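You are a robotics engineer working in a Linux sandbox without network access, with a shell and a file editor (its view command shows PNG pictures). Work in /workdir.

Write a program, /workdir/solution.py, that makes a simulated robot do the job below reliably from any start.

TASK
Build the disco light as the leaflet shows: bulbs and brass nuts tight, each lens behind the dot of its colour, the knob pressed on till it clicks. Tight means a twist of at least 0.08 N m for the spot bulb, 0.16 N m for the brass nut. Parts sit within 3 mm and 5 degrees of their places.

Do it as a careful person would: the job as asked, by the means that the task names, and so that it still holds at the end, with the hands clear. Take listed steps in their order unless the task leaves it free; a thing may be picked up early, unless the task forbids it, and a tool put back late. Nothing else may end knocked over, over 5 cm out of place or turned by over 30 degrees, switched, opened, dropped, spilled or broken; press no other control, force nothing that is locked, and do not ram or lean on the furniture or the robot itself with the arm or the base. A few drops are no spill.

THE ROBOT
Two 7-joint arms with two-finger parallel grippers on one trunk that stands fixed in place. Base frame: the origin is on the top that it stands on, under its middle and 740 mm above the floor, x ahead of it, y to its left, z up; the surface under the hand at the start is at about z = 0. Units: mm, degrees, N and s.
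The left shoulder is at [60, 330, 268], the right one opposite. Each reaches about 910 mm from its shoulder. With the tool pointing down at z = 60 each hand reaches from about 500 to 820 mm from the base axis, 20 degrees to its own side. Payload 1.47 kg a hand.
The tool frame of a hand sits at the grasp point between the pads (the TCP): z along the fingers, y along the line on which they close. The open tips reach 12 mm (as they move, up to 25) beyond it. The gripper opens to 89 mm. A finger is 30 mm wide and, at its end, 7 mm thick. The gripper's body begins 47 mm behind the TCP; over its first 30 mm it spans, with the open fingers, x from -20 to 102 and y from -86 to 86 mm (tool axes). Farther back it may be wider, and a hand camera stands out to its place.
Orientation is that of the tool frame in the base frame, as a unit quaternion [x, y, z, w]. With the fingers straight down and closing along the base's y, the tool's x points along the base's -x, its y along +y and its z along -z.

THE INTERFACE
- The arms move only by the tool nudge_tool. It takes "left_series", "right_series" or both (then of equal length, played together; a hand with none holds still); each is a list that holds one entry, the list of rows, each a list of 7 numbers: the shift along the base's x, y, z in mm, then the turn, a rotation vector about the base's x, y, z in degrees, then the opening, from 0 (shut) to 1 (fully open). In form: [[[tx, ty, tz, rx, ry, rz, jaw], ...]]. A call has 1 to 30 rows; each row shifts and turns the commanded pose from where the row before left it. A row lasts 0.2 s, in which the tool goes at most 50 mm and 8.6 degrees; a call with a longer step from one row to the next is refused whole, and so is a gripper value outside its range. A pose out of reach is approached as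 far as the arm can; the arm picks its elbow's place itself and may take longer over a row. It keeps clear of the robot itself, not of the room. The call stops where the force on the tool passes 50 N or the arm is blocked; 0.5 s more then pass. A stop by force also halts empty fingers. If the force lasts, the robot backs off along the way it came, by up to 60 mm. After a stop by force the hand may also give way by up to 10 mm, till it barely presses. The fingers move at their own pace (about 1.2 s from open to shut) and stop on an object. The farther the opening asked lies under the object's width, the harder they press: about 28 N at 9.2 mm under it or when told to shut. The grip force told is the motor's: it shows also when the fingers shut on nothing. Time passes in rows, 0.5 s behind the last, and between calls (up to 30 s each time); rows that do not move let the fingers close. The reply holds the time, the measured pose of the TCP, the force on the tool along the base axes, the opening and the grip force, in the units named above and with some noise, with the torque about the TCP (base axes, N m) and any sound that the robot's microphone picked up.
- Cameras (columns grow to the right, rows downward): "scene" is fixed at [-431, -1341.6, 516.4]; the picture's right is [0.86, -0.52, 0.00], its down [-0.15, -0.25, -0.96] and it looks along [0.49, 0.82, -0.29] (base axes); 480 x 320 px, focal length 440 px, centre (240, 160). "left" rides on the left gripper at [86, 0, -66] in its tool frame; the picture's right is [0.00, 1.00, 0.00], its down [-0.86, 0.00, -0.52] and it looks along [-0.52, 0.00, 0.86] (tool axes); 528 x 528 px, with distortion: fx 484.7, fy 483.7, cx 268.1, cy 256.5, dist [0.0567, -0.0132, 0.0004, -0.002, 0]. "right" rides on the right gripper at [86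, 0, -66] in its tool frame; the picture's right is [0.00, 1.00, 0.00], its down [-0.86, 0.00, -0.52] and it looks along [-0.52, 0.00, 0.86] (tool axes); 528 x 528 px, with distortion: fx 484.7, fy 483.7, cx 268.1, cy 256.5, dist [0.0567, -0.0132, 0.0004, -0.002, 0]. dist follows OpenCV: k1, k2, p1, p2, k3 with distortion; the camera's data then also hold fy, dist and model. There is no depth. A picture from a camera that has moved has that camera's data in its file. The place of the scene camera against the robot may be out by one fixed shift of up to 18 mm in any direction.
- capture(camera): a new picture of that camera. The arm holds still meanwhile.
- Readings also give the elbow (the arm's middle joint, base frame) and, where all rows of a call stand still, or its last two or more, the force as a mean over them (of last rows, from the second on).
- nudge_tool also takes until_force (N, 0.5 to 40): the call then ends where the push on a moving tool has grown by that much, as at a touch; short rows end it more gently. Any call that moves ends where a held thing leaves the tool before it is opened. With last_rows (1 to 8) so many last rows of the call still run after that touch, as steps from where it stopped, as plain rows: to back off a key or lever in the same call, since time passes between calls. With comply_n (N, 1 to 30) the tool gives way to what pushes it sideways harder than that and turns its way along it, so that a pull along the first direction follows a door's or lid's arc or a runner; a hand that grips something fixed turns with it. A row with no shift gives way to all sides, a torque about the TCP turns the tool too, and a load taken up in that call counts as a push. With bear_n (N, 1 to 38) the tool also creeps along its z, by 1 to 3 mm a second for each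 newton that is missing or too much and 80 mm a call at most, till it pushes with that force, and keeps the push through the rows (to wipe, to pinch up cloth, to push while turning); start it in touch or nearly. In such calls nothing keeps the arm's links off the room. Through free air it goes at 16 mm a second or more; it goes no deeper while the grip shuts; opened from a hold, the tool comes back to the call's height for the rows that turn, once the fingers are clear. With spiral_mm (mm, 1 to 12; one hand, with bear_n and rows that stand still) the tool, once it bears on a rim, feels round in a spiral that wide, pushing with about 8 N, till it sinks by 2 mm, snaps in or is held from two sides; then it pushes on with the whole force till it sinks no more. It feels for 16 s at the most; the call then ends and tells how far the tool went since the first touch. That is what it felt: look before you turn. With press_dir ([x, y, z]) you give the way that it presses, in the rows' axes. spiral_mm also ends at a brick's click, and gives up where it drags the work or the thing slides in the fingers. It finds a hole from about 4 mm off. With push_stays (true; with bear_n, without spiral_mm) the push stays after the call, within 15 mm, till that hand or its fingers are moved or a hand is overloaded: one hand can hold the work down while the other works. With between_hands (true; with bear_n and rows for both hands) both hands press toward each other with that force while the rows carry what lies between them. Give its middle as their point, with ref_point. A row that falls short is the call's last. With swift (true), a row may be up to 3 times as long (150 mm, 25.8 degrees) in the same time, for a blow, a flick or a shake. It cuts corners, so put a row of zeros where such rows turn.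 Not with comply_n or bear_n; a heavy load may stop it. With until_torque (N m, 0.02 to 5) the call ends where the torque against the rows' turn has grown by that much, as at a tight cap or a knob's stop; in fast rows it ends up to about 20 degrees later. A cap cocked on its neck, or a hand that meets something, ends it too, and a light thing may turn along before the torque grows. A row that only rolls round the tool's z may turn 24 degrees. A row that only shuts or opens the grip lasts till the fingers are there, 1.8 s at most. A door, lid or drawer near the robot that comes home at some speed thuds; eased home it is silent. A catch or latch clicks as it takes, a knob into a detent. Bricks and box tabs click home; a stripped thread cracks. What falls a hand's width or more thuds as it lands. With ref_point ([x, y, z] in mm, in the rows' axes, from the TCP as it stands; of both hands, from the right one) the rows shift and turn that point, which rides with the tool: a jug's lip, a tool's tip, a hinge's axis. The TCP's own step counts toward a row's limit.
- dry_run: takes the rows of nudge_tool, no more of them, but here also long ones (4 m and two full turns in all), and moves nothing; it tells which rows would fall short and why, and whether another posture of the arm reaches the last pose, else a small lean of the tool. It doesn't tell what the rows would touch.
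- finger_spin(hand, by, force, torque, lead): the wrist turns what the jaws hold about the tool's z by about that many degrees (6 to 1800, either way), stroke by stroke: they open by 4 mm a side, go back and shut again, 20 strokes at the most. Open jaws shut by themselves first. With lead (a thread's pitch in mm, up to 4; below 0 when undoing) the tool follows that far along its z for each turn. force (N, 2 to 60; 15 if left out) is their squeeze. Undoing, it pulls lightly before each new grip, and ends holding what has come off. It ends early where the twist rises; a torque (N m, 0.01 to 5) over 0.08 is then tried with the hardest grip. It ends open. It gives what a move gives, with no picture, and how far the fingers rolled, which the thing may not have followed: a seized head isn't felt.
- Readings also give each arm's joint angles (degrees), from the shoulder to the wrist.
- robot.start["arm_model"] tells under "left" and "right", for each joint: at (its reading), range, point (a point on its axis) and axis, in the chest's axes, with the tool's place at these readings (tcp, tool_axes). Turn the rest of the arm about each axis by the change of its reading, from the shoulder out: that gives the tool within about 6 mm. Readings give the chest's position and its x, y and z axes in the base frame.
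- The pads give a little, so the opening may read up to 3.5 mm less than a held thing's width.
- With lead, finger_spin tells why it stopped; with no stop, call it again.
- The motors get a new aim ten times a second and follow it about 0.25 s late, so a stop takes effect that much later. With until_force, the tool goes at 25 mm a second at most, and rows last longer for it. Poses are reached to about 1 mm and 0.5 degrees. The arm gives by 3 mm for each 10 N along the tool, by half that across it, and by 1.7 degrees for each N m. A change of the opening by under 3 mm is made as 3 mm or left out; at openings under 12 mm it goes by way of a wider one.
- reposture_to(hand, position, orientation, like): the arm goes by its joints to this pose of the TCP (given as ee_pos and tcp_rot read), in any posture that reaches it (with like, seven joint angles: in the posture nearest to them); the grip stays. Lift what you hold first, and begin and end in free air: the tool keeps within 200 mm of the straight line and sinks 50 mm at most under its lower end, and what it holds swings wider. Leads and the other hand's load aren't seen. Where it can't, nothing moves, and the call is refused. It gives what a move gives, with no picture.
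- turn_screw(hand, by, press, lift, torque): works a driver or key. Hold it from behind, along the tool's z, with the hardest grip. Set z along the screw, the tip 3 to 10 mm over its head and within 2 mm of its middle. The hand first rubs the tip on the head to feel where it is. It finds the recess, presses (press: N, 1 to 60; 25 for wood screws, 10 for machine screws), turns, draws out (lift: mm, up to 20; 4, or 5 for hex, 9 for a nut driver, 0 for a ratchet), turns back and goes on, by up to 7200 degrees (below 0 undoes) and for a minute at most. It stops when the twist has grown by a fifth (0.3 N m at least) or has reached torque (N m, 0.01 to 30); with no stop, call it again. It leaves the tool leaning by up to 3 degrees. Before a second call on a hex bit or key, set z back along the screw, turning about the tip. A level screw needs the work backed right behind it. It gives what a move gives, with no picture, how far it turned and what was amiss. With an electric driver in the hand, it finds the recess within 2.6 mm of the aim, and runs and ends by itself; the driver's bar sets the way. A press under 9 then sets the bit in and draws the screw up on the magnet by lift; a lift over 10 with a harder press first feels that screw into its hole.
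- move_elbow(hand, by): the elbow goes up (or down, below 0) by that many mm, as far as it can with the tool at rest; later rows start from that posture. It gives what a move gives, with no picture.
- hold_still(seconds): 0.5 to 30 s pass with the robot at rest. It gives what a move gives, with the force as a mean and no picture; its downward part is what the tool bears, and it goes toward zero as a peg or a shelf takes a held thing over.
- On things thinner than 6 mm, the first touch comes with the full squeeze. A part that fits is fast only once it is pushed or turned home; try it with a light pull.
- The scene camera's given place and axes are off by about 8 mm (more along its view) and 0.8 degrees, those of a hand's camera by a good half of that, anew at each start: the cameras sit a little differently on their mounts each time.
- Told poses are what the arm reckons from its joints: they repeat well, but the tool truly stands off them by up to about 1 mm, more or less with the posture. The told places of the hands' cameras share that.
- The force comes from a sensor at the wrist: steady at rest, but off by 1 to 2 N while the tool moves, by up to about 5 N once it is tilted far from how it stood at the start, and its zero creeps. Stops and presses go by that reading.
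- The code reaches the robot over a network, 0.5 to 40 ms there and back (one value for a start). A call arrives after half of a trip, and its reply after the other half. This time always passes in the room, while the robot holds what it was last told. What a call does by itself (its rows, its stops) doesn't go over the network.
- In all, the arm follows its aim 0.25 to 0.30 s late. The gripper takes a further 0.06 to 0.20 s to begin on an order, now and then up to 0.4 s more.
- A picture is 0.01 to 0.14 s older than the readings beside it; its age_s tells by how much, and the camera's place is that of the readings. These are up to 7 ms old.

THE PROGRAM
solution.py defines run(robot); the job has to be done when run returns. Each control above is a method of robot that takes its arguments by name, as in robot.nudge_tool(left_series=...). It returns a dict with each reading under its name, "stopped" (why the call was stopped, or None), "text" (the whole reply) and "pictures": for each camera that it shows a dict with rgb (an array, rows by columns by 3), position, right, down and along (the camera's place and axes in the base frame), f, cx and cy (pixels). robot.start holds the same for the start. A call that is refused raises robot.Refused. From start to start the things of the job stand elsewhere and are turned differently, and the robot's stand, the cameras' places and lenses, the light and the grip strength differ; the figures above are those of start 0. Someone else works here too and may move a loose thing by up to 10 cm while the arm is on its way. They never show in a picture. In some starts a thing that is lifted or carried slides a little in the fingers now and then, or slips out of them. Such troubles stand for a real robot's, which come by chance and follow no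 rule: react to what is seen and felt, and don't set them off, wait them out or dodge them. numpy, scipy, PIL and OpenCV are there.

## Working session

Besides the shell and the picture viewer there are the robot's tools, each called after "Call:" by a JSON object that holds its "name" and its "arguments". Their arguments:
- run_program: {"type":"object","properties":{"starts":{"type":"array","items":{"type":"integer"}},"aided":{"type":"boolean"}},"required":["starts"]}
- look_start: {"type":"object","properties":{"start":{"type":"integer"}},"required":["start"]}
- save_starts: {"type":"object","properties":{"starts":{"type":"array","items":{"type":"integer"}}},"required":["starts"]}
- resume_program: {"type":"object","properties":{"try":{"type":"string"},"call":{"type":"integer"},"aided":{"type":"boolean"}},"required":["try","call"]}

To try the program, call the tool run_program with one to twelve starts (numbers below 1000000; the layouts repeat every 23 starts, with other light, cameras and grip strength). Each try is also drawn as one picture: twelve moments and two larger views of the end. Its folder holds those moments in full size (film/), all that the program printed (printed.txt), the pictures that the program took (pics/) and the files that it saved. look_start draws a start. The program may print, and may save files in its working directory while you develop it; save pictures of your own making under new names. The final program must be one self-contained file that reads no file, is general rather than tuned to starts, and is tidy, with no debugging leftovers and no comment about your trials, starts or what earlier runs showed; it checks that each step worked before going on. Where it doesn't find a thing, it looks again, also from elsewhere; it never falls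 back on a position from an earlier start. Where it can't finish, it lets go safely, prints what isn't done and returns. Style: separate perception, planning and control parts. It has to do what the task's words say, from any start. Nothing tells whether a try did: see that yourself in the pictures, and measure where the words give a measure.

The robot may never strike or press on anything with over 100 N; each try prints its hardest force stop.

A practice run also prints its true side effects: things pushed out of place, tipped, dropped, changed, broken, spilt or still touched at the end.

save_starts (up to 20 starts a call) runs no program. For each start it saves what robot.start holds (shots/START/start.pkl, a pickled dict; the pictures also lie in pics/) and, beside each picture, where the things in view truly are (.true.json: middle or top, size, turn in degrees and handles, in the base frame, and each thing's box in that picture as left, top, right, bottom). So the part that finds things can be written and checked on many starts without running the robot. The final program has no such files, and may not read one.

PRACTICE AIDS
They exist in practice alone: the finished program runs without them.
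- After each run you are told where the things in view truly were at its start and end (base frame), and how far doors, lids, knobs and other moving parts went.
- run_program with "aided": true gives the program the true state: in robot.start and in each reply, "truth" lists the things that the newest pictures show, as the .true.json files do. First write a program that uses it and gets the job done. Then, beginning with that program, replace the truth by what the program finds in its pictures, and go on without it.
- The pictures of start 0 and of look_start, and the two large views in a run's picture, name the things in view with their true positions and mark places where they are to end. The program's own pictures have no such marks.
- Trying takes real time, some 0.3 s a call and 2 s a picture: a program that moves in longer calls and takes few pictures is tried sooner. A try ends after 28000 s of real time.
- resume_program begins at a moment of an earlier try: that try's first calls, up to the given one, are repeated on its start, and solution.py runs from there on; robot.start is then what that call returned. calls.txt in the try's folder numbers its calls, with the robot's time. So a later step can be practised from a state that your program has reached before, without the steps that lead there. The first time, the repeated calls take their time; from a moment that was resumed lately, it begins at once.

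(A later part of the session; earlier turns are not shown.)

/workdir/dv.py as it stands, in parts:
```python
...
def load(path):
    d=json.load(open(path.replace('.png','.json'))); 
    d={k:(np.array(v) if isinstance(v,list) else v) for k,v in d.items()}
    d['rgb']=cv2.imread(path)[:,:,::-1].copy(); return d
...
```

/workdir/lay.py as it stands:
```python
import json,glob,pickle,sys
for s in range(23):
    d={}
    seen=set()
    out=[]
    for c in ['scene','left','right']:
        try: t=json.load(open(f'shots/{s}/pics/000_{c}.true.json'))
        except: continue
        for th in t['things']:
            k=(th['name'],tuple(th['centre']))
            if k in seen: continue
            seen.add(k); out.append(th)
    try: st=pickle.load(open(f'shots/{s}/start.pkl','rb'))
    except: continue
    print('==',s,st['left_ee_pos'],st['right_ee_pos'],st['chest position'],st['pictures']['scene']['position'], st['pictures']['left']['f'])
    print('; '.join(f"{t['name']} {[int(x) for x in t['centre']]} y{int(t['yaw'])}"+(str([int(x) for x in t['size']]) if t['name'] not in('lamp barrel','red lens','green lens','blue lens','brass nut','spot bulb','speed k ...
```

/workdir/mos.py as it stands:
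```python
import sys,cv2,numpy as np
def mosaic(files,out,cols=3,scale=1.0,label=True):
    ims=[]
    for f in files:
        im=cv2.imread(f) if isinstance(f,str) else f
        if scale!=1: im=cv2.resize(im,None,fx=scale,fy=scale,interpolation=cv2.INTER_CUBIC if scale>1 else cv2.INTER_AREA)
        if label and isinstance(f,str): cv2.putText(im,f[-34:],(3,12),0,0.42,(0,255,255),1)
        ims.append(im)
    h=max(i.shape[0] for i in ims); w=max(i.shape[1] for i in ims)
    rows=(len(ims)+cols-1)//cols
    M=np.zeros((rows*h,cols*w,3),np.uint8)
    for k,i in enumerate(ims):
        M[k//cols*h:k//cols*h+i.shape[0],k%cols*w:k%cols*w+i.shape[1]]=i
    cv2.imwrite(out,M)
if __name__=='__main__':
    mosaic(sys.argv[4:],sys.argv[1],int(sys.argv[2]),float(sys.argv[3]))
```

```bash
cd /workdir && cat dev.py t5.py ed.py; python3 lay.py | head -60; ls runs | tail -15; cat runs/021_*5/spy.txt 2>/dev/null | tail -30 | cut -c1-260
```

```text
import glob,pickle,time,sys,json,os
for _f in sorted(glob.glob('/workdir/src/*.py')): exec(compile(open(_f).read(),_f,'exec'))
from mos import mosaic
np.set_printoptions(precision=2,suppress=True,linewidth=190)
KINDS={k.name:k for k in (KNOB,BULB,BARREL,PLATE,NUT,*LENSES.values())}
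TRUE={'speed knob':KNOB,'brass nut':NUT,'spot bulb':BULB,'lamp barrel':BARREL,'front plate':PLATE,**{c+' lens':LENSES[c] for c in LENS_COLOURS}}
def PP(p): return None if p is None else Pose(*p)
def bench_of(l):
    b=Bench(); b.case=PP(l['case']); b.leaflet=PP(l['leaflet']); b.loose=[Part(KINDS[n],PP(p)) for n,p in l['loose']]
    b.fitted={Seat(KINDS[n],x,y):PP(p) for n,x,y,p in l['fitted']}; b.bulb_holes=l.get('holes') or [p.pose.place for p in b.loose if p.kind is BULB]
    return b
def loadrun(path,fresh=False):
    """views of a logged run; each has .n .tag .truth .log"""
    path=path if os.path.exists(path) else 'runs/'+path
    log=pickle.load(open(path+'/log.pkl','rb')); cam=Camera(); V=[]
    files=[f for f in sorted(glob.glob(path+'/pics/*_right.png'),key=lambda f:int(os.path.basename(f).split('_')[0])) if not os.path.basename(f).startswith('000')]
    files=files[len(files)-len(log):]
    for l,f in zip(log,files):
        pic=json.load(open(f[:-3]+'json')); pic['rgb']=cv2.imread(f)[...,::-1]
        v=View(pic,l['p'],l['w'],cam); v.n=l['n']; v.tag=l['tag']; v.truth=l.get('truth') or []; v.log=l; v.file=f; V.append(v)
        v.held=l['held'] and Part(KINDS[l['held'][0]],PP(l['held'][1]))
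    if not fresh: cam.mount=PP(log[-1]['mount']); cam.bench_colour=log[-1]['colour']
    if cam.bench_colour is None: cam.learn_colour(V[:11])
    return V,cam
def kin(s):
    st=pickle.load(open(f'shots/{s%23}/start.pkl','rb')); return Kinematics(st['arm_model']['right'],np.array(st['chest position']))
def overlay(v,shape,pose,hiding=(),scale=3,pad=14,size=None,gamma=0.7,text=''):
    e=Edges(v,shape,pose,hiding)
    if len(e.points)<3: return np.zeros((50,50,3),'u1')
    e.match(2.0)
    lo=np.maximum(e.spots.min(0)-pad,0).astype(int); hi=np.minimum(e.spots.max(0)+pad,528).astype(int)
    if size: scale=size/max(hi-lo)
    im=(255*(v.rgb[lo[1]:hi[1],lo[0]:hi[0],::-1]/255)**gamma).astype('u1'); im=cv2.resize(im,None,fx=scale,fy=scale,interpolation=cv2.INTER_CUBIC)
    ok=(np.abs(e.misses(pose))<1.2)&(e.weight>0)
    for s,o in zip(e.spots,ok): cv2.circle(im,tuple(np.round((s-lo+0.5)*scale-0.5).astype(int).tolist()),1,(255,0,255) if o else (0,255,255),-1)
    cv2.putText(im,text or str(getattr(v,'n','')),(2,12),0,0.45,(255,255,255),1)
    return im
def show(views,out='v/a.png',cols=3,scale=0.8,gamma=0.8):
    ims=[]
    for v in views:
        im=cv2.resize((255*(v.rgb[...,::-1]/255)**gamma).astype('u1'),None,fx=scale,fy=scale,interpolation=cv2.INTER_AREA)
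        cv2.putText(im,f"{v.n} {v.tag[-30:]}",(2,12),0,0.42,(0,255,255),1); ims.append(im)
    mosaic(ims,out,cols,1)
exec(open('dev.py').read())
import re
P=[]
for f,r0,row in (('runs/023_start22/out.pkl',40,'2'),('runs/024_start22/out.pkl',70,'3')):
    for o,b,l,off,z,t in pickle.load(open(f,'rb')):
        m=re.search(r'row (\d): (.*?); short by ([\d.]+) mm and ([\d.]+)',t)
        if m and m[1]==row and 'body' in m[2] and r0+float(m[3])<150 and not(l<=20 and z<=60):
            pose=Pose(COLUMN+yawed(b)@(r0+float(m[3]),0,z),tool_axes(b+180+off,l))
            P.append(((o,b,l,off,z),pose(hand_surface(o))-COLUMN))
def cap(p,x,z0,z1,R): return (np.sqrt((p[:,0]-x)**2+p[:,1]**2+(p[:,2]-np.clip(p[:,2],z0,z1))**2)-R).min()
def res(a): return np.array([min(cap(p,*a[:4]),cap(p,*a[4:])) for _,p in P])
s=least_squares(res,[14,48,86,68,0,60,300,60],loss='soft_l1'); print(s.x); r=res(s.x); print(len(r),np.percentile(r,[0,2,10,50,90,98,100]))
for i in np.argsort(-r)[:25]: print(P[i][0],round(r[i],1),end='; ')
print(); print([ (P[i][0],round(r[i],1)) for i in np.argsort(r)[:6]])
sel=[i for i,(k,_) in enumerate(P) if k[4]<=60 and abs(k[3])<=30]; print(np.percentile(r[sel],[0,2,10,50,90,98,100]))
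Q=[P[i] for i in sel]
def res1(a): return np.array([cap(p,a[0],a[1],200,a[2]) for _,p in Q])
s=least_squares(res1,[14,48,68],loss='soft_l1'); r=res1(s.x); print(s.x,np.percentile(r,[0,2,10,50,90,98,100]))
import collections
for j,n in enumerate(('open','bear','lean','off','z')):
    d=collections.defaultdict(list)
    for (k,_),x in zip(Q,r): d[k[j]].append(x)
    print(n,{k:round(float(np.mean(v)),1) for k,v in sorted(d.items())})
def sub(path, old, new, count=1):
    path='/workdir/'+path
    s=open(path).read()
    assert old in s, (path, old)
    open(path,'w').write(s.replace(old,new,count))
def cut(path, start, end, new):
    """replace from start (inclusive) to end (exclusive)"""
    path='/workdir/'+path
    s=open(path).read(); i=s.index(start); j=s.index(end,i) if end else len(s)
    open(path,'w').write(s[:i]+new+s[j:])
== 0 [384.2, -75.2, 303.3] [68.0, -730.9, 287.7] [0.0, -0.1, 267.9] [ -431.  -1341.6   516.4] 484.7
blue lens [283, -555, 14] y-1; brass nut [168, -454, 8] y-29; brass nut [159, -513, 8] y-34; bulb block [118, -56, 13] y-85[170, 60, 26]; disco light case [256, -249, 73] y-87[310, 130, 147]; front plate [234, 118, 16] y-78[300, 58, 4]; green lens [275, -475, 14] y1; lamp barrel [375, -472, 38] y-12; lamp barrel [471, -552, 38] y29; lamp barrel [371, -630, 38] y21; leaflet [527, -147, 133] y-85[420, 193, 265]; plate rest [234, 118, 7] y-78[232, 80, 14]; red lens [169, -585, 14] y-22; speed knob [139, -398, 10] y12; spot bulb [112, 4, 38] y5; spot bulb [118, -56, 38] y5
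== 1 [512.2, -19.3, 301.1] [68.4, -730.5, 303.7] [-0.0, 0.1, 267.8] [ -432.5 -1002.5   459.9] 484.7
blue lens [216, -560, 14] y6; brass nut [94, -418, 8] y10; brass nut [144, -559, 8] y0; disco light case [322, -253, 73] y-82[310, 130, 147]; filter packet [670, 280, 15] y-85[130, 130, 30]; front plate [406, 106, 16] y-117[300, 58, 4]; green lens [275, -465, 14] y0; lamp barrel [358, -474, 38] y-1; lamp barrel [357, -548, 38] y0; lamp barrel [409, -624, 38] y-16; leaflet [543, -295, 133] y-87[420, 193, 265]; red lens [287, -665, 14] y18; speed knob [214, -487, 10] y4; spot bulb [118, 84, 38] y12; spot bulb [130, 25, 38] y12; spot bulb [143, -34, 38] y12
== 2 [387.6, -54.4, 294.4] [68.2, -730.2, 342.4] [-0.1, 0.1, 268.1] [-351.5 -978.5  489.3] 484.7
blue lens [336, -530, 14] y14; brass nut [126, -412, 8] y7; brass nut [177, -615, 8] y-30; disco light case [324, -247, 73] y-88[310, 130, 147]; front plate [286, 125, 16] y-82[300, 58, 4]; green lens [309, -449, 14] y7; lamp barrel [454, -453, 38] y-20; lamp barrel [462, -558, 38] y15; lamp barrel [387, -640, 38] y7; leaflet [581, -133, 133] y-80[420, 193, 265]; plate rest [286, 125, 7] y-82[232, 80, 14]; red lens [272, -653, 14] y20; speed knob [244, -457, 10] y11; spot bulb [132, 38, 38] y-8; spot bulb [124, -21, 38] y-8; spot bulb [115, -80, 38] y-8
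== 3 [388.4, -44.5, 335.0] [68.6, -730.5, 270.0] [0.1, -0.1, 268.0] [ -841.7 -1524.9   720.5] 484.7
blue lens [280, -510, 14] y3; brass nut [112, -447, 8] y-31; brass nut [126, -512, 8] y22; disco light case [335, -248, 73] y-81[310, 130, 147]; front plate [374, 116, 16] y-82[300, 58, 4]; green lens [184, -345, 14] y15; lamp barrel [373, -465, 38] y17; lamp barrel [426, -569, 38] y1; lamp barrel [377, -645, 38] y-20; leaflet [569, -179, 133] y-94[420, 193, 265]; plate rest [374, 116, 7] y-82[232, 80, 14]; red lens [300, -618, 14] y-3; speed knob [241, -450, 10] y20; spot bulb [157, 53, 38] y17; spot bulb [175, -5, 38] y17; spot bulb [192, -62, 38] y17
== 4 [462.7, -3.6, 272.6] [68.5, -730.6, 366.8] [0.0, -0.1, 268.0] [ -224.3 -1133.8   390.5] 484.7
blue lens [278, -597, 14] y17; brass nut [155, -514, 8] y-29; brass nut [79, -538, 8] y18; disco light case [256, -251, 73] y-80[310, 130, 147]; filter packet [670, 280, 15] y-85[130, 130, 30]; front plate [448, 100, 16] y-112[300, 58, 4]; green lens [274, -465, 14] y2; lamp barrel [359, -476, 38] y5; lamp barrel [361, -552, 38] y8; lamp barrel [403, -635, 38] y3; leaflet [567, -344, 133] y-91[420, 193, 265]; plate rest [448, 100, 7] y-112[232, 80, 14]; red lens [149, -600, 14] y8; speed knob [214, -465, 10] y15
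== 5 [388.3, -50.5, 278.9] [68.3, -730.4, 368.9] [0.0, 0.1, 268.0] [   84.4 -1223.2   431.1] 484.7
blue lens [286, -499, 14] y11; brass nut [169, -512, 8] y34; brass nut [179, -576, 8] y2; bulb block [138, 34, 13] y-74[170, 60, 26]; disco light case [317, -252, 73] y-79[310, 130, 147]; front plate [437, 100, 16] y-84[300, 58, 4]; green lens [162, -375, 14] y26; lamp barrel [401, -469, 38] y-6; lamp barrel [372, -552, 38] y16; lamp barrel [462, -641, 38] y9; plate rest [437, 100, 7] y-84[232, 80, 14]; red lens [234, -669, 14] y33; speed knob [199, -454, 10] y20; spot bulb [122, 92, 38] y16; spot bulb [138, 34, 38] y16; spot bulb [154, -24, 38] y16
== 6 [388.1, -52.4, 326.0] [68.2, -730.4, 289.2] [-0.0, -0.1, 267.9] [  170.3 -1182.7   513.7] 484.7
blue lens [249, -572, 14] y-1; brass nut [130, -435, 8] y15; brass nut [138, -530, 8] y-18; bulb block [199, 36, 13] y-110[170, 60, 26]; disco light case [291, -254, 73] y-83[310, 130, 147]; front plate [397, 90, 16] y-111[300, 58, 4]; green lens [275, -472, 14] y-4; lamp barrel [427, -450, 38] y11; lamp barrel [391, -542, 38] y-24; lamp barrel [421, -627, 38] y-16; plate rest [397, 90, 7] y-111[232, 80, 14]; red lens [250, -650, 14] y2; speed knob [174, -364, 10] y-19; spot bulb [220, 92, 38] y-20; spot bulb [199, 36, 38] y-20; spot bulb [178, -20, 38] y-20
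== 7 [461.3, -32.1, 285.2] [368.7, -524.0, 326.9] [0.0, -0.1, 268.1] [  552.9 -1080.7   469.5] 484.7
blue lens [423, -435, 14] y26; brass nut [285, -431, 8] y32; brass nut [521, -492, 8] y48; disco light case [303, -187, 73] y-55[310, 130, 147]; front plate [62, 84, 16] y-47[300, 58, 4]; green lens [450, -345, 14] y51; lamp barrel [520, -282, 38] y15; lamp barrel [608, -315, 38] y24; lamp barrel [695, -385, 38] y40; leaflet [506, -23, 133] y-48[420, 193, 265]; red lens [598, -427, 14] y15; speed knob [377, -389, 10] y9; spot bulb [-3, -142, 38] y62; spot bulb [50, -170, 38] y62; spot bulb [103, -199, 38] y62
== 8 [316.0, -52.3, 368.7] [69.4, -730.1, 294.4] [-0.0, -0.1, 268.1] [-86.8 -22.6 763.3] 484.7
blue lens [267, -569, 14] y-7; brass nut [94, -585, 8] y-29; bulb block [136, 39, 13] y-77[170, 60, 26]; disco light case [286, -248, 73] y-79[310, 130, 147]; front plate [327, 104, 16] y-87[300, 58, 4]; green lens [275, -465, 14] y0; lamp barrel [376, -473, 38] y7; lamp barrel [350, -556, 38] y-4; lamp barrel [444, -618, 38] y5; leaflet [532, -170, 133] y-98[420, 193, 265]; plate rest [327, 104, 7] y-87[232, 80, 14]; red lens [164, -567, 14] y-20; spot bulb [123, 98, 38] y13; spot bulb [136, 39, 38] y13; spot bulb [150, -19, 38] y13
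== 9 [388.2, -51.3, 316.3] [68.2, -730.3, 282.2] [-0.1, 0.1, 268.1] [-420.4 -947.   487.9] 484.7
blue lens [221, -566, 14] y-15; brass nut [135, -444, 8] y-35; brass nut [343, -584, 8] y-7; bulb block [140, 15, 13] y-105[170, 60, 26]; disco light case [297, -248, 73] y-87[310, 130, 147]; front plate [365, 97, 16] y-108[300, 58, 4]; green lens [281, -476, 14] y-4; lamp barrel [365, -475, 38] y-2; lamp barrel [445, -555, 38] y-23; lamp barrel [362, -653, 38] y30; plate rest [365, 97, 7] y-108[232, 80, 14]; red lens [199, -659, 14] y14; speed knob [212, -456, 10] y37; spot bulb [156, 73, 38] y-15; spot bulb [140, 15, 38] y-15; spot bulb [124, -43, 38] y-15
== 10 [462.3, -17.8, 283.1] [68.0, -730.4, 331.0] [0.1, -0.1, 267.9] [ -664.9 -1698.4   517.4] 484.7
blue lens [291, -543, 14] y1; brass nut [103, -491, 8] y28; brass nut [206, -599, 8] y39; bulb block [148, -71, 13] y-84[170, 60, 26]; disco light case [334, -255, 73] y-99[310, 130, 147]; green lens [275, -465, 14] y0; lamp barrel [352, -470, 38] y4; lamp barrel [375, -560, 38] y-4; lamp barrel [404, -665, 38] y-2; leaflet [560, -292, 133] y-94[420, 193, 265]; red lens [191, -531, 14] y24; speed knob [156, -338, 10] y27; spot bulb [141, -11, 38] y6
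== 11 [385.8, -67.0, 332.9] [352.1, -527.5, 283.4] [0.0, -0.1, 268.1] [ 944.  -750.5  449.2] 484.7
blue lens [532, -429, 14] y50; brass nut [312, -472, 8] y37; brass nut [414, -487, 8] y39; disco light case [308, -190, 73] y-40[310, 130, 147]; front plate [101, 104, 16] y-56[300, 58, 4]; green lens [449, -341, 14] y51; lamp barrel [526, -282, 38] y44; lamp barrel [577, -359, 38] y45; lamp barrel [658, -319, 38] y48; leaflet [558, -7, 133] y-29[420, 193, 265]; red lens [499, -508, 14] y57; speed knob [296, -397, 10] y54; spot bulb [9, -143, 38] y53; spot bulb [57, -179, 38] y53; spot bulb [105, -215, 38] y53
== 12 [318.0, -40.4, 369.0] [389.8, -508.9, 284.4] [-0.0, 0.0, 268.1] [ 825.1 -973.6  369.9] 484.7
blue lens [348, -405, 14] y52; brass nut [372, -465, 8] y59; brass nut [415, -490, 8] y37; bulb block [93, -161, 13] y-30[170, 60, 26]; disco light case [330, -146, 73] y-45[310, 130, 147]; front plate [132, 121, 16] y-40[300, 58, 4]; green lens [302, -346, 14] y44; lamp barrel [544, -201, 38] y46; lamp barrel [610, -303, 38] y62; lamp barrel [632, -422, 38] y36; leaflet [653, -35, 133] y-44[420, 193, 265]; red lens [573, -516, 14] y18; speed knob [438, -375, 10] y78; spot bulb [41, -131, 38] y60; spot bulb [93, -161, 38] y60; spot bulb [145, -191, 38] y60
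== 13 [462.0, -31.6, 324.6] [352.0, -488.7, 353.3] [-0.0, 0.1, 268.2] [  631.7 -1063.7   407.3] 484.7
blue lens [478, -421, 14] y40; brass nut [361, -447, 8] y8; brass nut [373, -529, 8] y54; disco light case [318, -186, 73] y-44[310, 130, 147]; front plate [127, 112, 16] y-40[300, 58, 4]; green lens [305, -374, 14] y34; lamp barrel [543, -248, 38] y31; lamp barrel [609, -308, 38] y74; lamp barrel [708, -335, 38] y83; leaflet [529, 67, 133] y-52[420, 193, 265]; red lens [539, -531, 14] y53; speed knob [225, -359, 10] y8; spot bulb [40, -158, 38] y59; spot bulb [91, -189, 38] y59; spot bulb [142, -220, 38] y59
== 14 [387.2, -58.3, 334.4] [68.5, -730.4, 299.3] [-0.1, -0.1, 268.0] [-86.5 -23.6 763.7] 484.7
blue lens [396, -459, 14] y9; brass nut [179, -622, 8] y17; bulb block [180, 32, 13] y-52[170, 60, 26]; disco light case [303, -253, 73] y-93[310, 130, 147]; front plate [363, 96, 16] y-92[300, 58, 4]; green lens [175, -364, 14] y28; lamp barrel [455, -368, 38] y0; lamp barrel [388, -546, 38] y-15; lamp barrel [351, -641, 38] y-26; leaflet [620, -160, 133] y-95[420, 193, 265]; plate rest [363, 96, 7] y-92[232, 80, 14]; red lens [242, -634, 14] y-17; spot bulb [143, 80, 38] y38; spot bulb [180, 32, 38] y38; spot bulb [217, -15, 38] y38
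== 15 [387.1, -55.8, 301.4] [68.2, -730.2, 326.9] [-0.0, 0.1, 268.0] [  209.6 -1199.6   340.7] 484.7
blue lens [281, -544, 14] y0; brass nut [191, -507, 8] y-7; brass nut [90, -531, 8] y-35; disco light case [273, -246, 73] y-81[310, 130, 147]; front plate [368, 126, 16] y-94[300, 58, 4]; green lens [287, -469, 14] y-16; lamp barrel [407, -473, 38] y9; lamp barrel [354, -560, 38] y0; lamp barrel [358, -672, 38] y-21; leaflet [587, -221, 133] y-79[420, 193, 265]; plate rest [368, 126, 7] y-94[232, 80, 14]; red lens [163, -574, 14] y36; speed knob [122, -401, 10] y-36; spot bulb [157, 105, 38] y32; spot bulb [188, 54, 38] y32; spot bulb [220, 4, 38] y32
== 16 [528.7, -11.9, 283.3] [68.2, -730.2, 278.5] [-0.0, -0.0, 267.9] [ -604.7 -1229.1   402.8] 484.7
blue lens [207, -544, 14] y14; brass nut [149, -448, 8] y-25; brass nut [121, -509, 8] y13; disco light case [238, -246, 73] y-103[310, 130, 147]; filter packet [670, 280, 15] y-85[130, 130, 30]; front plate [311, 137, 16] y-80[300, 58, 4]; green lens [288, -473, 14] y15; lamp barrel [386, -414, 38] y26; lamp barrel [470, -536, 38] y21; lamp barrel [397, -653, 38] y0; leaflet [543, -271, 133] y-89[420, 193, 265]; red lens [306, -648, 14] y-32; speed knob [209, -478, 10] y-4; spot bulb [195, 119, 38] y-9; spot bulb [186, 60, 38] y-9; spot bulb [177, 0, 38] y-9
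== 17 [462.4, -15.2, 349.3] [68.6, -730.9, 356.9] [-0.0, 0.1, 267.9] [362.7 702.1 353.3] 484.7
blue lens [320, -559, 14] y13; brass nut [114, -450, 8] y-1; brass nut [84, -540, 8] y-17; disco light case [285, -250, 73] y-80[310, 130, 147]; front plate [334, 99, 16] y-96[300, 58, 4]; green lens [275, -474, 14] y6; lamp barrel [394, -476, 38] y-3; lamp barrel [404, -555, 38] y24; lamp barrel [362, -675, 38] y-7; leaflet [580, -131, 133] y-107[420, 193, 265]; plate rest [334, 99, 7] y-96[232, 80, 14]; red lens [195, -595, 14] y19; speed knob [156, -326, 10] y12; spot bulb [157, 96, 38] y9; spot bulb [166, 37, 38] y9; spot bulb [175, -22, 38] y9
== 18 [389.3, -42.7, 286.7] [68.0, -730.3, 322.9] [-0.1, -0.2, 268.1] [ -735.2 -2217.7   517.8] 484.7
blue lens [282, -584, 14] y-2; brass nut [190, -497, 8] y-2; brass nut [193, -581, 8] y-27; bulb block [131, -48, 13] y-100[170, 60, 26]; disco light case [299, -255, 73] y-87[310, 130, 147]; front plate [304, 74, 16] y-84[300, 58, 4]; green lens [289, -462, 14] y7; lamp barrel [368, -474, 38] y16; lamp barrel [394, -554, 38] y-7; lamp barrel [487, -525, 38] y-37; leaflet [610, -120, 133] y-90[420, 193, 265]; plate rest [304, 74, 7] y-84[232, 80, 14]; red lens [334, -656, 14] y6
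== 19 [385.5, -71.8, 319.9] [68.6, -730.4, 357.4] [0.1, -0.1, 268.0] [ -382.7 -1005.7   410.9] 484.7
blue lens [231, -581, 14] y15; brass nut [103, -443, 8] y-6; brass nut [162, -614, 8] y30; bulb block [189, 43, 13] y-57[170, 60, 26]; disco light case [283, -239, 73] y-89[310, 130, 147]; front plate [446, 27, 16] y-101[300, 58, 4]; green lens [281, -441, 14] y7; lamp barrel [462, -432, 38] y-19; lamp barrel [363, -490, 38] y0; lamp barrel [465, -592, 38] y-14; leaflet [626, -282, 133] y-90[420, 193, 265]; plate rest [446, 27, 7] y-101[232, 80, 14]; red lens [362, -671, 14] y2; speed knob [190, -383, 10] y-1; spot bulb [157, 94, 38] y33; spot bulb [189, 43, 38] y33
== 20 [462.6, -14.4, 286.4] [68.3, -730.5, 344.4] [0.2, -0.0, 268.2] [ -616.5 -1139.8   613.6] 484.7
blue lens [255, -570, 14] y-32; brass nut [200, -499, 8] y2; brass nut [164, -575, 8] y-27; bulb block [209, 55, 13] y-81[170, 60, 26]; disco light case [297, -248, 73] y-89[310, 130, 147]; front plate [328, 80, 16] y-89[300, 58, 4]; green lens [329, -471, 14] y-15; lamp barrel [409, -466, 38] y-8; lamp barrel [345, -555, 38] y-1; lamp barrel [477, -573, 38] y-37; leaflet [600, -159, 133] y-95[420, 193, 265]; red lens [345, -639, 14] y-22; speed knob [149, -382, 10] y34; spot bulb [200, 114, 38] y9; spot bulb [209, 55, 38] y9; spot bulb [219, -4, 38] y9
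== 21 [388.7, -48.9, 331.3] [68.3, -730.1, 326.4] [-0.2, -0.0, 268.1] [  -39.3 -1140.3   464.6] 484.7
blue lens [296, -551, 14] y-40; brass nut [90, -434, 8] y-9; brass nut [151, -539, 8] y-16; bulb block [163, -6, 13] y-123[170, 60, 26]; disco light case [323, -243, 73] y-89[310, 130, 147]; front plate [354, 132, 16] y-80[300, 58, 4]; green lens [207, -385, 14] y-2; lamp barrel [414, -477, 38] y-7; lamp barrel [382, -558, 38] y0; lamp barrel [477, -610, 38] y4; leaflet [582, -151, 133] y-77[420, 193, 265]; plate rest [354, 132, 7] y-80[232, 80, 14]; red lens [319, -641, 14] y-15; speed knob [157, -307, 10] y28; spot bulb [196, 44, 38] y-33; spot bulb [163, -6, 38] y-33
== 22 [462.4, -5.8, 360.2] [68.1, -730.3, 216.0] [-0.1, -0.0, 268.1] [-419.6 -964.3  438.5] 484.7
blue lens [209, -468, 14] y6; brass nut [149, -492, 8] y13; brass nut [59, -498, 8] y27; disco light case [203, -202, 73] y-87[310, 130, 147]; front plate [316, 169, 16] y-104[300, 58, 4]; green lens [341, -332, 14] y11; lamp barrel [320, -425, 38] y-7; lamp barrel [307, -510, 38] y4; lamp barrel [392, -588, 38] y26; leaflet [539, -267, 133] y-82[420, 193, 265]; plate rest [316, 169, 7] y-104[232, 80, 14]; red lens [191, -586, 14] y-22; speed knob [135, -398, 10] y-10; spot bulb [165, 142, 38] y6; spot bulb [172, 82, 38] y6; spot bulb [179, 22, 38] y6
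017_start1
018_start1
019_start1
019_start7
020_start1
020_start7
021_start0
021_start11
021_start2
021_start22
021_start3
021_start5
022_start22
023_start22
024_start22
307 t=565.9 repos put_on>travel>swing p=[333.9, -246.8, 257.1] F=[0.2, -0.4, -1.4] w=58.0 g=27.4 q=[18, -38, -1, 145, 0, 73, -85]  
308 capture put_on>look
     held off [ 0.62  0.26 -0.3 ] tilt 0 vs 0
309 t=567.2 nudge put_on>move p=[333.4, -247.4, 170.6] F=[0.1, -0.3, -1.3] w=58.0 g=28.0 q=[18, -34, -1, 157, -1, 57, -85]  
310 capture put_on>look
     held off [0.17 0.67 0.2 ] tilt 0 vs 0
311 t=567.9 nudge put_on>move p=[333.9, -247.1, 166.1] F=[-0.1, -0.4, -1.5] w=58.0 g=28.1 q=[18, -33, -1, 158, -1, 56, -85]  
312 t=569.4 nudge put_on>feel>move p=[334.3, -247.3, 162.2] F=[-0.3, -0.4, -0.7] w=58.0 g=28.2 q=[18, -33, -2, 158, 0, 55, -85]  stopped in row 5 (right hand): the force on the tool changed by as much as was asked; the commanded pose now lies on the row's line
313 t=573.3 nudge put_on>seek_hole p=[335.5, -247.9, 144.7] F=[-0.2, -0.4, 1.2] w=58.0 g=27.9 q=[17, -30, 0, 159, -2, 51, -82]  stopped in row 5 (right hand): it sank and bears again, or is held from two sides; the commanded pose is now the measured one
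314 t=574.6 nudge let_go>grip p=[335.5, -247.9, 144.6] F=[0.2, -0.2, -0.1] w=72.0 g=0.0 q=[17, -30, 0, 159, -2, 51, -82]  
315 capture let_go>look
316 t=575.4 nudge let_go>withdraw>move p=[336.2, -247.6, 170.5] F=[0.7, -0.5, 0.0] w=72.0 g=0.1 q=[18, -33, 0, 156, -2, 57, -82]  
317 t=576.5 nudge let_go>withdraw>move p=[335.1, -245.5, 255.4] F=[0.2, -0.6, -0.2] w=72.0 g=0.0 q=[18, -38, 0, 145, -2, 73, -82]  
318 capture look
319 t=580.2 nudge pick>grip p=[335.3, -245.4, 255.2] F=[0.2, -0.6, -0.1] w=37.2 g=0.0 q=[18, -37, 0, 145, -2, 73, -82]  
320 t=581.9 repos pick>travel>swing p=[322.2, -443.8, 198.2] F=[-0.4, -0.1, 0.1] w=37.2 g=0.0 q=[-24, -36, 1, 154, 0, 62, -44]  
321 t=583.4 repos pick>travel>swing p=[178.4, -575.3, 144.3] F=[0.1, -0.3, -0.1] w=37.2 g=0.0 q=[-63, -34, -2, 162, -1, 52, -4]  
322 capture pick>look
323 t=585.4 nudge pick>move p=[178.0, -575.5, 58.7] F=[-0.1, -0.4, 0.2] w=37.2 g=0.2 q=[-62, -18, -2, 168, -2, 30, -3]  
324 capture pick>look
325 t=587.2 nudge pick>feel>move p=[178.4, -575.7, 28.9] F=[0.2, -0.3, -0.3] w=37.2 g=0.1 q=[-62, -10, -2, 169, -2, 21, -3]  
326 t=588.5 nudge pick>grip p=[178.4, -575.5, 28.7] F=[0.1, 0.0, 0.1] w=24.0 g=28.4 q=[-62, -10, -2, 169, -2, 21, -3]  
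327 capture pick>look
     held off [0.51 0.56 0.  ] tilt 0 vs 0
328 t=589.5 nudge pick>withdraw>move p=[178.5, -575.7, 59.5] F=[0.1, -0.3, -0.2] w=24.0 g=28.0 q=[-62, -19, -2, 168, -2, 30, -3]  
329 t=590.6 nudge pick>withdraw>move p=[178.3, -575.3, 144.2] F=[-0.1, -0.2, -0.4] w=24.0 g=27.9 q=[-63, -34, -1, 162, -1, 52, -4]  
330 capture look
     held off [0.73 0.58 0.5 ] tilt 0 vs 0
331 t=592.1 repos put_on>travel>swing p=[317.3, -473.8, 184.6] F=[0.2, 0.0, -0.6] w=18.4 g=1.5 q=[-28, -33, -1, 154, 0, 59, -13] {'heard': 'thud'} 
332 t=592.7 repos put_on>travel>swing p=[317.6, -473.8, 184.5] F=[0.4, -0.3, -0.1] w=12.0 g=0.1 q=[-29, -33, 0, 154, 0, 59, -13]  stopped (right hand): the held thing left the tool; the commanded pose is now the measured one
```

```bash
cd /workdir && grep -h "finge" runs/021_start{0,2,11}/spy.txt | cut -c1-330; grep -n -B2 -A3 "no room" runs/021_start0/spy.txt | cut -c1-300; cat dev_p1.py; python3 - <<'E'
import pickle
o=pickle.load(open('runs/024_start22/out.pkl','rb'))
print(o[0][-1]); print([x[-1] for x in o if 'fall short' not in x[-1]][:2])
E
```

```text
145 t=282.3 finge screw_down>spin p=[281.0, -322.7, 120.2] F=[-0.2, -0.4, -0.1] w=57.6 g=0.2 q=[-5, -47, 8, 173, 8, 54, 25] {'fingers rolled': 1068.0, 'strokes': 8} the twist at the wrist rose to the torque asked for
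170 t=380.8 finge screw_down>spin p=[276.7, -247.7, 120.6] F=[-0.3, -0.2, 0.1] w=57.1 g=0.1 q=[8, -43, 15, 170, 13, 53, 36] {'fingers rolled': 1053.0, 'strokes': 8} the twist at the wrist rose to the torque asked for
192 t=474.1 finge screw_down>spin p=[272.4, -172.9, 120.2] F=[-0.2, -0.2, 0.0] w=57.1 g=0.1 q=[18, -34, 20, 165, 14, 49, 36] {'fingers rolled': 1068.0, 'strokes': 8} the twist at the wrist rose to the torque asked for
391 t=745.4 finge screw_down>spin p=[268.2, -113.1, 167.1] F=[-0.2, -0.5, 0.2] w=35.5 g=0.1 q=[-8, -47, 50, 153, 38, 66, 172] {'fingers rolled': 1180.0, 'strokes': 7} 
392 t=805.9 finge screw_down>spin p=[268.4, -113.0, 165.5] F=[-0.3, 0.0, 0.1] w=35.5 g=0.0 q=[-7, -47, 50, 154, 38, 65, 172] {'fingers rolled': 900.0, 'strokes': 6} 
393 t=838.8 finge screw_down>spin p=[268.9, -113.1, 164.4] F=[-0.4, -0.2, 0.5] w=35.5 g=0.0 q=[26, -32, 20, 156, 13, 54, 31] {'fingers rolled': 183.0, 'strokes': 4} the twist at the wrist rose to the torque asked for
424 t=933.6 finge screw_down>spin p=[285.0, -382.9, 165.8] F=[0.0, -0.1, 0.5] w=35.5 g=0.2 q=[-48, -57, 33, 165, 29, 70, 148] {'fingers rolled': 1150.0, 'strokes': 7} 
425 t=994.1 finge screw_down>spin p=[283.6, -382.7, 163.8] F=[0.5, -0.2, 0.3] w=35.5 g=0.2 q=[-77, -83, 52, 162, 52, 93, 175] {'fingers rolled': 950.0, 'strokes': 6} 
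426 t=996.8 finge screw_down>spin p=[283.6, -382.7, 163.8] F=[0.3, -0.4, 0.3] w=23.1 g=27.9 q=[-77, -83, 52, 162, 52, 93, 175] {'fingers rolled': 0.0, 'strokes': 0} the wrist has no room to roll
427 t=998.9 finge screw_down>spin p=[283.6, -382.7, 163.8] F=[0.4, -0.4, 0.3] w=23.1 g=27.7 q=[-77, -83, 52, 162, 52, 93, 175] {'fingers rolled': 0.0, 'strokes': 0} the wrist has no room to roll
94 t=207.9 finge screw_down>spin p=[347.2, -320.8, 120.1] F=[-0.3, 0.1, -0.1] w=57.6 g=0.0 q=[-10, -27, 13, 161, 7, 46, 44] {'fingers rolled': 1087.0, 'strokes': 8} the twist at the wrist rose to the torque asked for
118 t=306.0 finge screw_down>spin p=[344.0, -245.6, 121.2] F=[-0.2, 0.3, -0.4] w=57.6 g=0.0 q=[0, -26, 18, 160, 10, 46, 54] {'fingers rolled': 1057.0, 'strokes': 8} the twist at the wrist rose to the torque asked for
141 t=402.4 finge screw_down>spin p=[341.5, -171.3, 121.1] F=[0.0, 0.0, -0.2] w=57.2 g=0.0 q=[5, -21, 25, 155, 13, 44, 36] {'fingers rolled': 1077.0, 'strokes': 8} the twist at the wrist rose to the torque asked for
344 t=685.5 finge screw_down>spin p=[338.2, -111.0, 165.2] F=[0.0, 0.1, -0.2] w=35.6 g=0.0 q=[-16, -29, 52, 145, 27, 57, 175] {'fingers rolled': 1180.0, 'strokes': 7} 
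345 t=746.3 finge screw_down>spin p=[338.0, -111.2, 162.6] F=[-0.2, 0.4, -0.3] w=35.6 g=0.0 q=[-18, -29, 53, 145, 28, 57, 175] {'fingers rolled': 900.0, 'strokes': 6} 
346 t=778.9 finge screw_down>spin p=[338.6, -111.0, 162.0] F=[-0.3, 0.4, -0.3] w=35.6 g=0.1 q=[14, -19, 24, 146, 10, 52, 26] {'fingers rolled': 182.0, 'strokes': 4} the twist at the wrist rose to the torque asked for
378 t=881.4 finge screw_down>spin p=[348.6, -381.1, 168.2] F=[-0.2, 0.3, -0.1] w=36.0 g=0.0 q=[-64, -50, 50, 154, 39, 68, 176] {'fingers rolled': 1180.0, 'strokes': 7} 
379 t=941.8 finge screw_down>spin p=[348.4, -380.6, 166.2] F=[-0.4, 0.2, -0.1] w=36.4 g=0.1 q=[-64, -50, 50, 155, 40, 68, 175] {'fingers rolled': 900.0, 'strokes': 6} 
380 t=968.7 finge screw_down>spin p=[348.8, -380.7, 166.0] F=[-0.1, 0.2, -0.1] w=35.6 g=0.1 q=[-43, -37, 32, 156, 22, 58, 108] {'fingers rolled': 148.0, 'strokes': 3} the twist at the wrist rose to the torque asked for
104 t=225.6 finge screw_down>spin p=[377.9, -222.8, 121.8] F=[-0.3, -0.2, 0.0] w=56.3 g=0.1 q=[9, -17, 10, 154, 3, 43, -3] {'fingers rolled': 1057.0, 'strokes': 8} the twist at the wrist rose to the torque asked for
137 t=341.2 finge screw_down>spin p=[320.8, -175.1, 121.0] F=[0.1, -0.1, -0.3] w=56.8 g=0.1 q=[13, -25, 19, 159, 11, 45, 17] {'fingers rolled': 1072.0, 'strokes': 8} the twist at the wrist rose to the torque asked for
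169 t=447.8 finge screw_down>spin p=[263.1, -126.8, 120.7] F=[0.1, 0.0, 0.1] w=56.3 g=0.0 q=[29, -28, 17, 162, 11, 46, 3] {'fingers rolled': 1057.0, 'strokes': 8} the twist at the wrist rose to the torque asked for
382 t=737.7 finge screw_down>spin p=[216.6, -89.1, 165.0] F=[-0.2, 0.2, -0.2] w=35.6 g=0.0 q=[2, -53, 51, 155, 42, 70, 171] {'fingers rolled': 1160.0, 'strokes': 7} 
383 t=798.3 finge screw_down>spin p=[216.7, -88.7, 162.5] F=[-0.2, 0.2, 0.0] w=35.6 g=0.0 q=[1, -53, 52, 156, 42, 69, 172] {'fingers rolled': 900.0, 'strokes': 6} 
384 t=831.3 finge screw_down>spin p=[216.8, -88.7, 161.6] F=[-0.1, 0.4, 0.0] w=35.6 g=0.1 q=[41, -34, 16, 158, 11, 55, -1] {'fingers rolled': 207.0, 'strokes': 4} the twist at the wrist rose to the torque asked for
414 t=926.6 finge screw_down>spin p=[424.1, -261.6, 166.6] F=[-0.4, -0.1, -0.2] w=35.6 g=0.2 q=[-55, -31, 62, 141, 33, 60, 175] {'fingers rolled': 1200.0, 'strokes': 7} 
415 t=987.3 finge screw_down>spin p=[424.3, -261.8, 163.4] F=[-0.4, 0.4, -0.1] w=35.6 g=0.0 q=[-55, -31, 61, 142, 34, 58, 175] {'fingers rolled': 900.0, 'strokes': 6} 
416 t=1055.3 finge screw_down>spin p=[424.4, -261.3, 161.0] F=[-0.4, 0.3, -0.1] w=35.6 g=0.1 q=[-42, -22, 50, 142, 22, 54, 50] {'fingers rolled': 365.0, 'strokes': 9} the twist at the wrist rose to the torque asked for
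476-424 t=933.6 finge screw_down>spin p=[285.0, -382.9, 165.8] F=[0.0, -0.1, 0.5] w=35.5 g=0.2 q=[-48, -57, 33, 165, 29, 70, 148] {'fingers rolled': 1150.0, 'strokes': 7} 
477-425 t=994.1 finge screw_down>spin p=[283.6, -382.7, 163.8] F=[0.5, -0.2, 0.3] w=35.5 g=0.2 q=[-77, -83, 52, 162, 52, 93, 175] {'fingers rolled': 950.0, 'strokes': 6} 
478:426 t=996.8 finge screw_down>spin p=[283.6, -382.7, 163.8] F=[0.3, -0.4, 0.3] w=23.1 g=27.9 q=[-77, -83, 52, 162, 52, 93, 175] {'fingers rolled': 0.0, 'strokes': 0} the wrist has no room to roll
479:427 t=998.9 finge screw_down>spin p=[283.6, -382.7, 163.8] F=[0.4, -0.4, 0.3] w=23.1 g=27.7 q=[-77, -83, 52, 162, 52, 93, 175] {'fingers rolled': 0.0, 'strokes': 0} the wrist has no room to roll
480-428 t=1000.4 nudge screw_down>withdraw>move p=[283.8, -382.5, 194.2] F=[0.1, -0.4, 0.2] w=23.6 g=0.0 q=[-84, -87, 48, 157, 50, 102, 171]  
481-429 t=1001.6 nudge screw_down>withdraw>move p=[282.3, -381.9, 278.8] F=[0.2, -0.5, 0.3] w=23.6 g=0.0 q=[-98, -87, 37, 143, 43, 115, 163]  

def rowto(a,b,jaw): return [*map(float,b.place-a.place),*map(float,turn_vector(b.axes@a.axes.T)),jaw]
def run(robot):
    import pickle
    B=Builder(robot); B.make_room(); arm=B.arm
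    out=[]
    for opening in (35,21):
     arm.grip(opening)
     for bear in (-90,-70,-45,-20,0,15,45,75) if opening==35 else (-45,0):
      hov=Pose(COLUMN+yawed(bear)@(300,0,250),tool_axes(bear+180,20))
      B.travel(hov)
      for lean in (25,35,50):
       for off in (-20,0,20):
        for z in (25,30,35,40,50,60,70,85,100,130) if off==0 else (30,40,60,100):
          ax=tool_axes(bear+180+off,lean)
          ps=[arm.aim,Pose(COLUMN+yawed(bear)@(200,0,z),ax),Pose(COLUMN+yawed(bear)@(130,0,z),ax),Pose(COLUMN+yawed(bear)@(70,0,z),ax)]
          r=robot.dry_run(right_series=[[rowto(a,b,opening/89) for a,b in zip(ps,ps[1:])]])
          out.append((opening,bear,lean,off,z,r['text']))
    pickle.dump(out,open('out.pkl','wb'))
right hand would fall short: row 3 (row 3: joint 4 at its end (1 is at the shoulder); short by 29.0 mm and 0.0 degrees; no clear posture reaches the last pose from here)
[]
```

```bash
cd /workdir && python3 - <<'E'
import pickle,glob,collections,re
for f in glob.glob('runs/02[234]*/out.pkl'):
    o=pickle.load(open(f,'rb'))
    c=collections.Counter(re.sub(r'[\d.]+','#',str(x[-1])) for x in o)
    print(f); 
    for k,v in c.most_common(8): print('  ',v,k[:260])
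E
head -c 1500 runs/022_start22/printed.txt
```

```text
runs/024_start22/out.pkl
   479 right hand would fall short: row # (row #: the arm would meet the robot's body; short by # mm and # degrees; no clear posture reaches the last pose from here)
   61 right hand would fall short: row # (row #: joint # at its end (# is at the shoulder); short by # mm and # degrees; no clear posture reaches the last pose from here)
runs/023_start22/out.pkl
   183 right hand would fall short: row # (row #: the arm would meet the robot's body; short by # mm and # degrees; no clear posture reaches the last pose from here)
   40 right hand would fall short: row # (row #: joint # at its end (# is at the shoulder); short by # mm and # degrees; no clear posture reaches the last pose from here)
   17 right hand would fall short: row # (row #: joint #, # at its end (# is at the shoulder); short by # mm and # degrees; no clear posture reaches the last pose from here)
dict_keys(['stopped', 'text', 'right hand would fall short', 'pictures'])
35 -48 [-67.  -17.8  -1.7 174.8  14.3  56.8  10.5] right hand would fall short: row 2, 3 (row 2: the arm would meet the robot's body; short by 19.0 mm and 0.0 degrees; no clear posture reaches the last pose from here; it does with the tool turned by [-15.0, 0.0, 0.0] degrees about the base axes)
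35 -30 [-57.8 -15.   -1.  172.4   9.1  57.2   6.5] right hand would fall short: row 2, 3 (row 2: the arm would meet the robot's body; short by 8.0 mm and 0.0 degrees; another posture of the arm reaches the last pose)
35 -15 [-50.1 -13.8  -0.5 171.2   4.5  57.5   3.2] every row is in reach
35 0 [-42.4 -13.4  -0.  170.8  -0.   57.6  -0. ] every row is in reach
35 15 [-34.7 -13.8   0.5 171.2  -4.6  57.5  -3.2] right hand would fall short: row 2, 3 (row 2: the arm would meet the robot's body; short by 8.0 mm and 0.0 degrees; another posture of the arm reaches the last pose)
35 30 [-27.1 -15.    1.  172.4  -9.1  57.2  -6.5] right hand would fall short: row 2, 3 (row 2: the arm would meet the robot's body; short by 17.0 mm and 0.0 degrees; no clear posture reaches the last pose from here; it does with the tool turned by [6.0, -12.0, -6.0] degrees about the base axes)
35 48 [-17.9 -17.7   1.6 174.8 -14.3  56.7 -10.5] right hand would fall short: row 2, 3 (row 2: the arm would meet the robot's body; short by 27.0 mm and 0.0 degrees; no clear posture reaches the last pose from here)
27 -48 None right hand would fall shor
```

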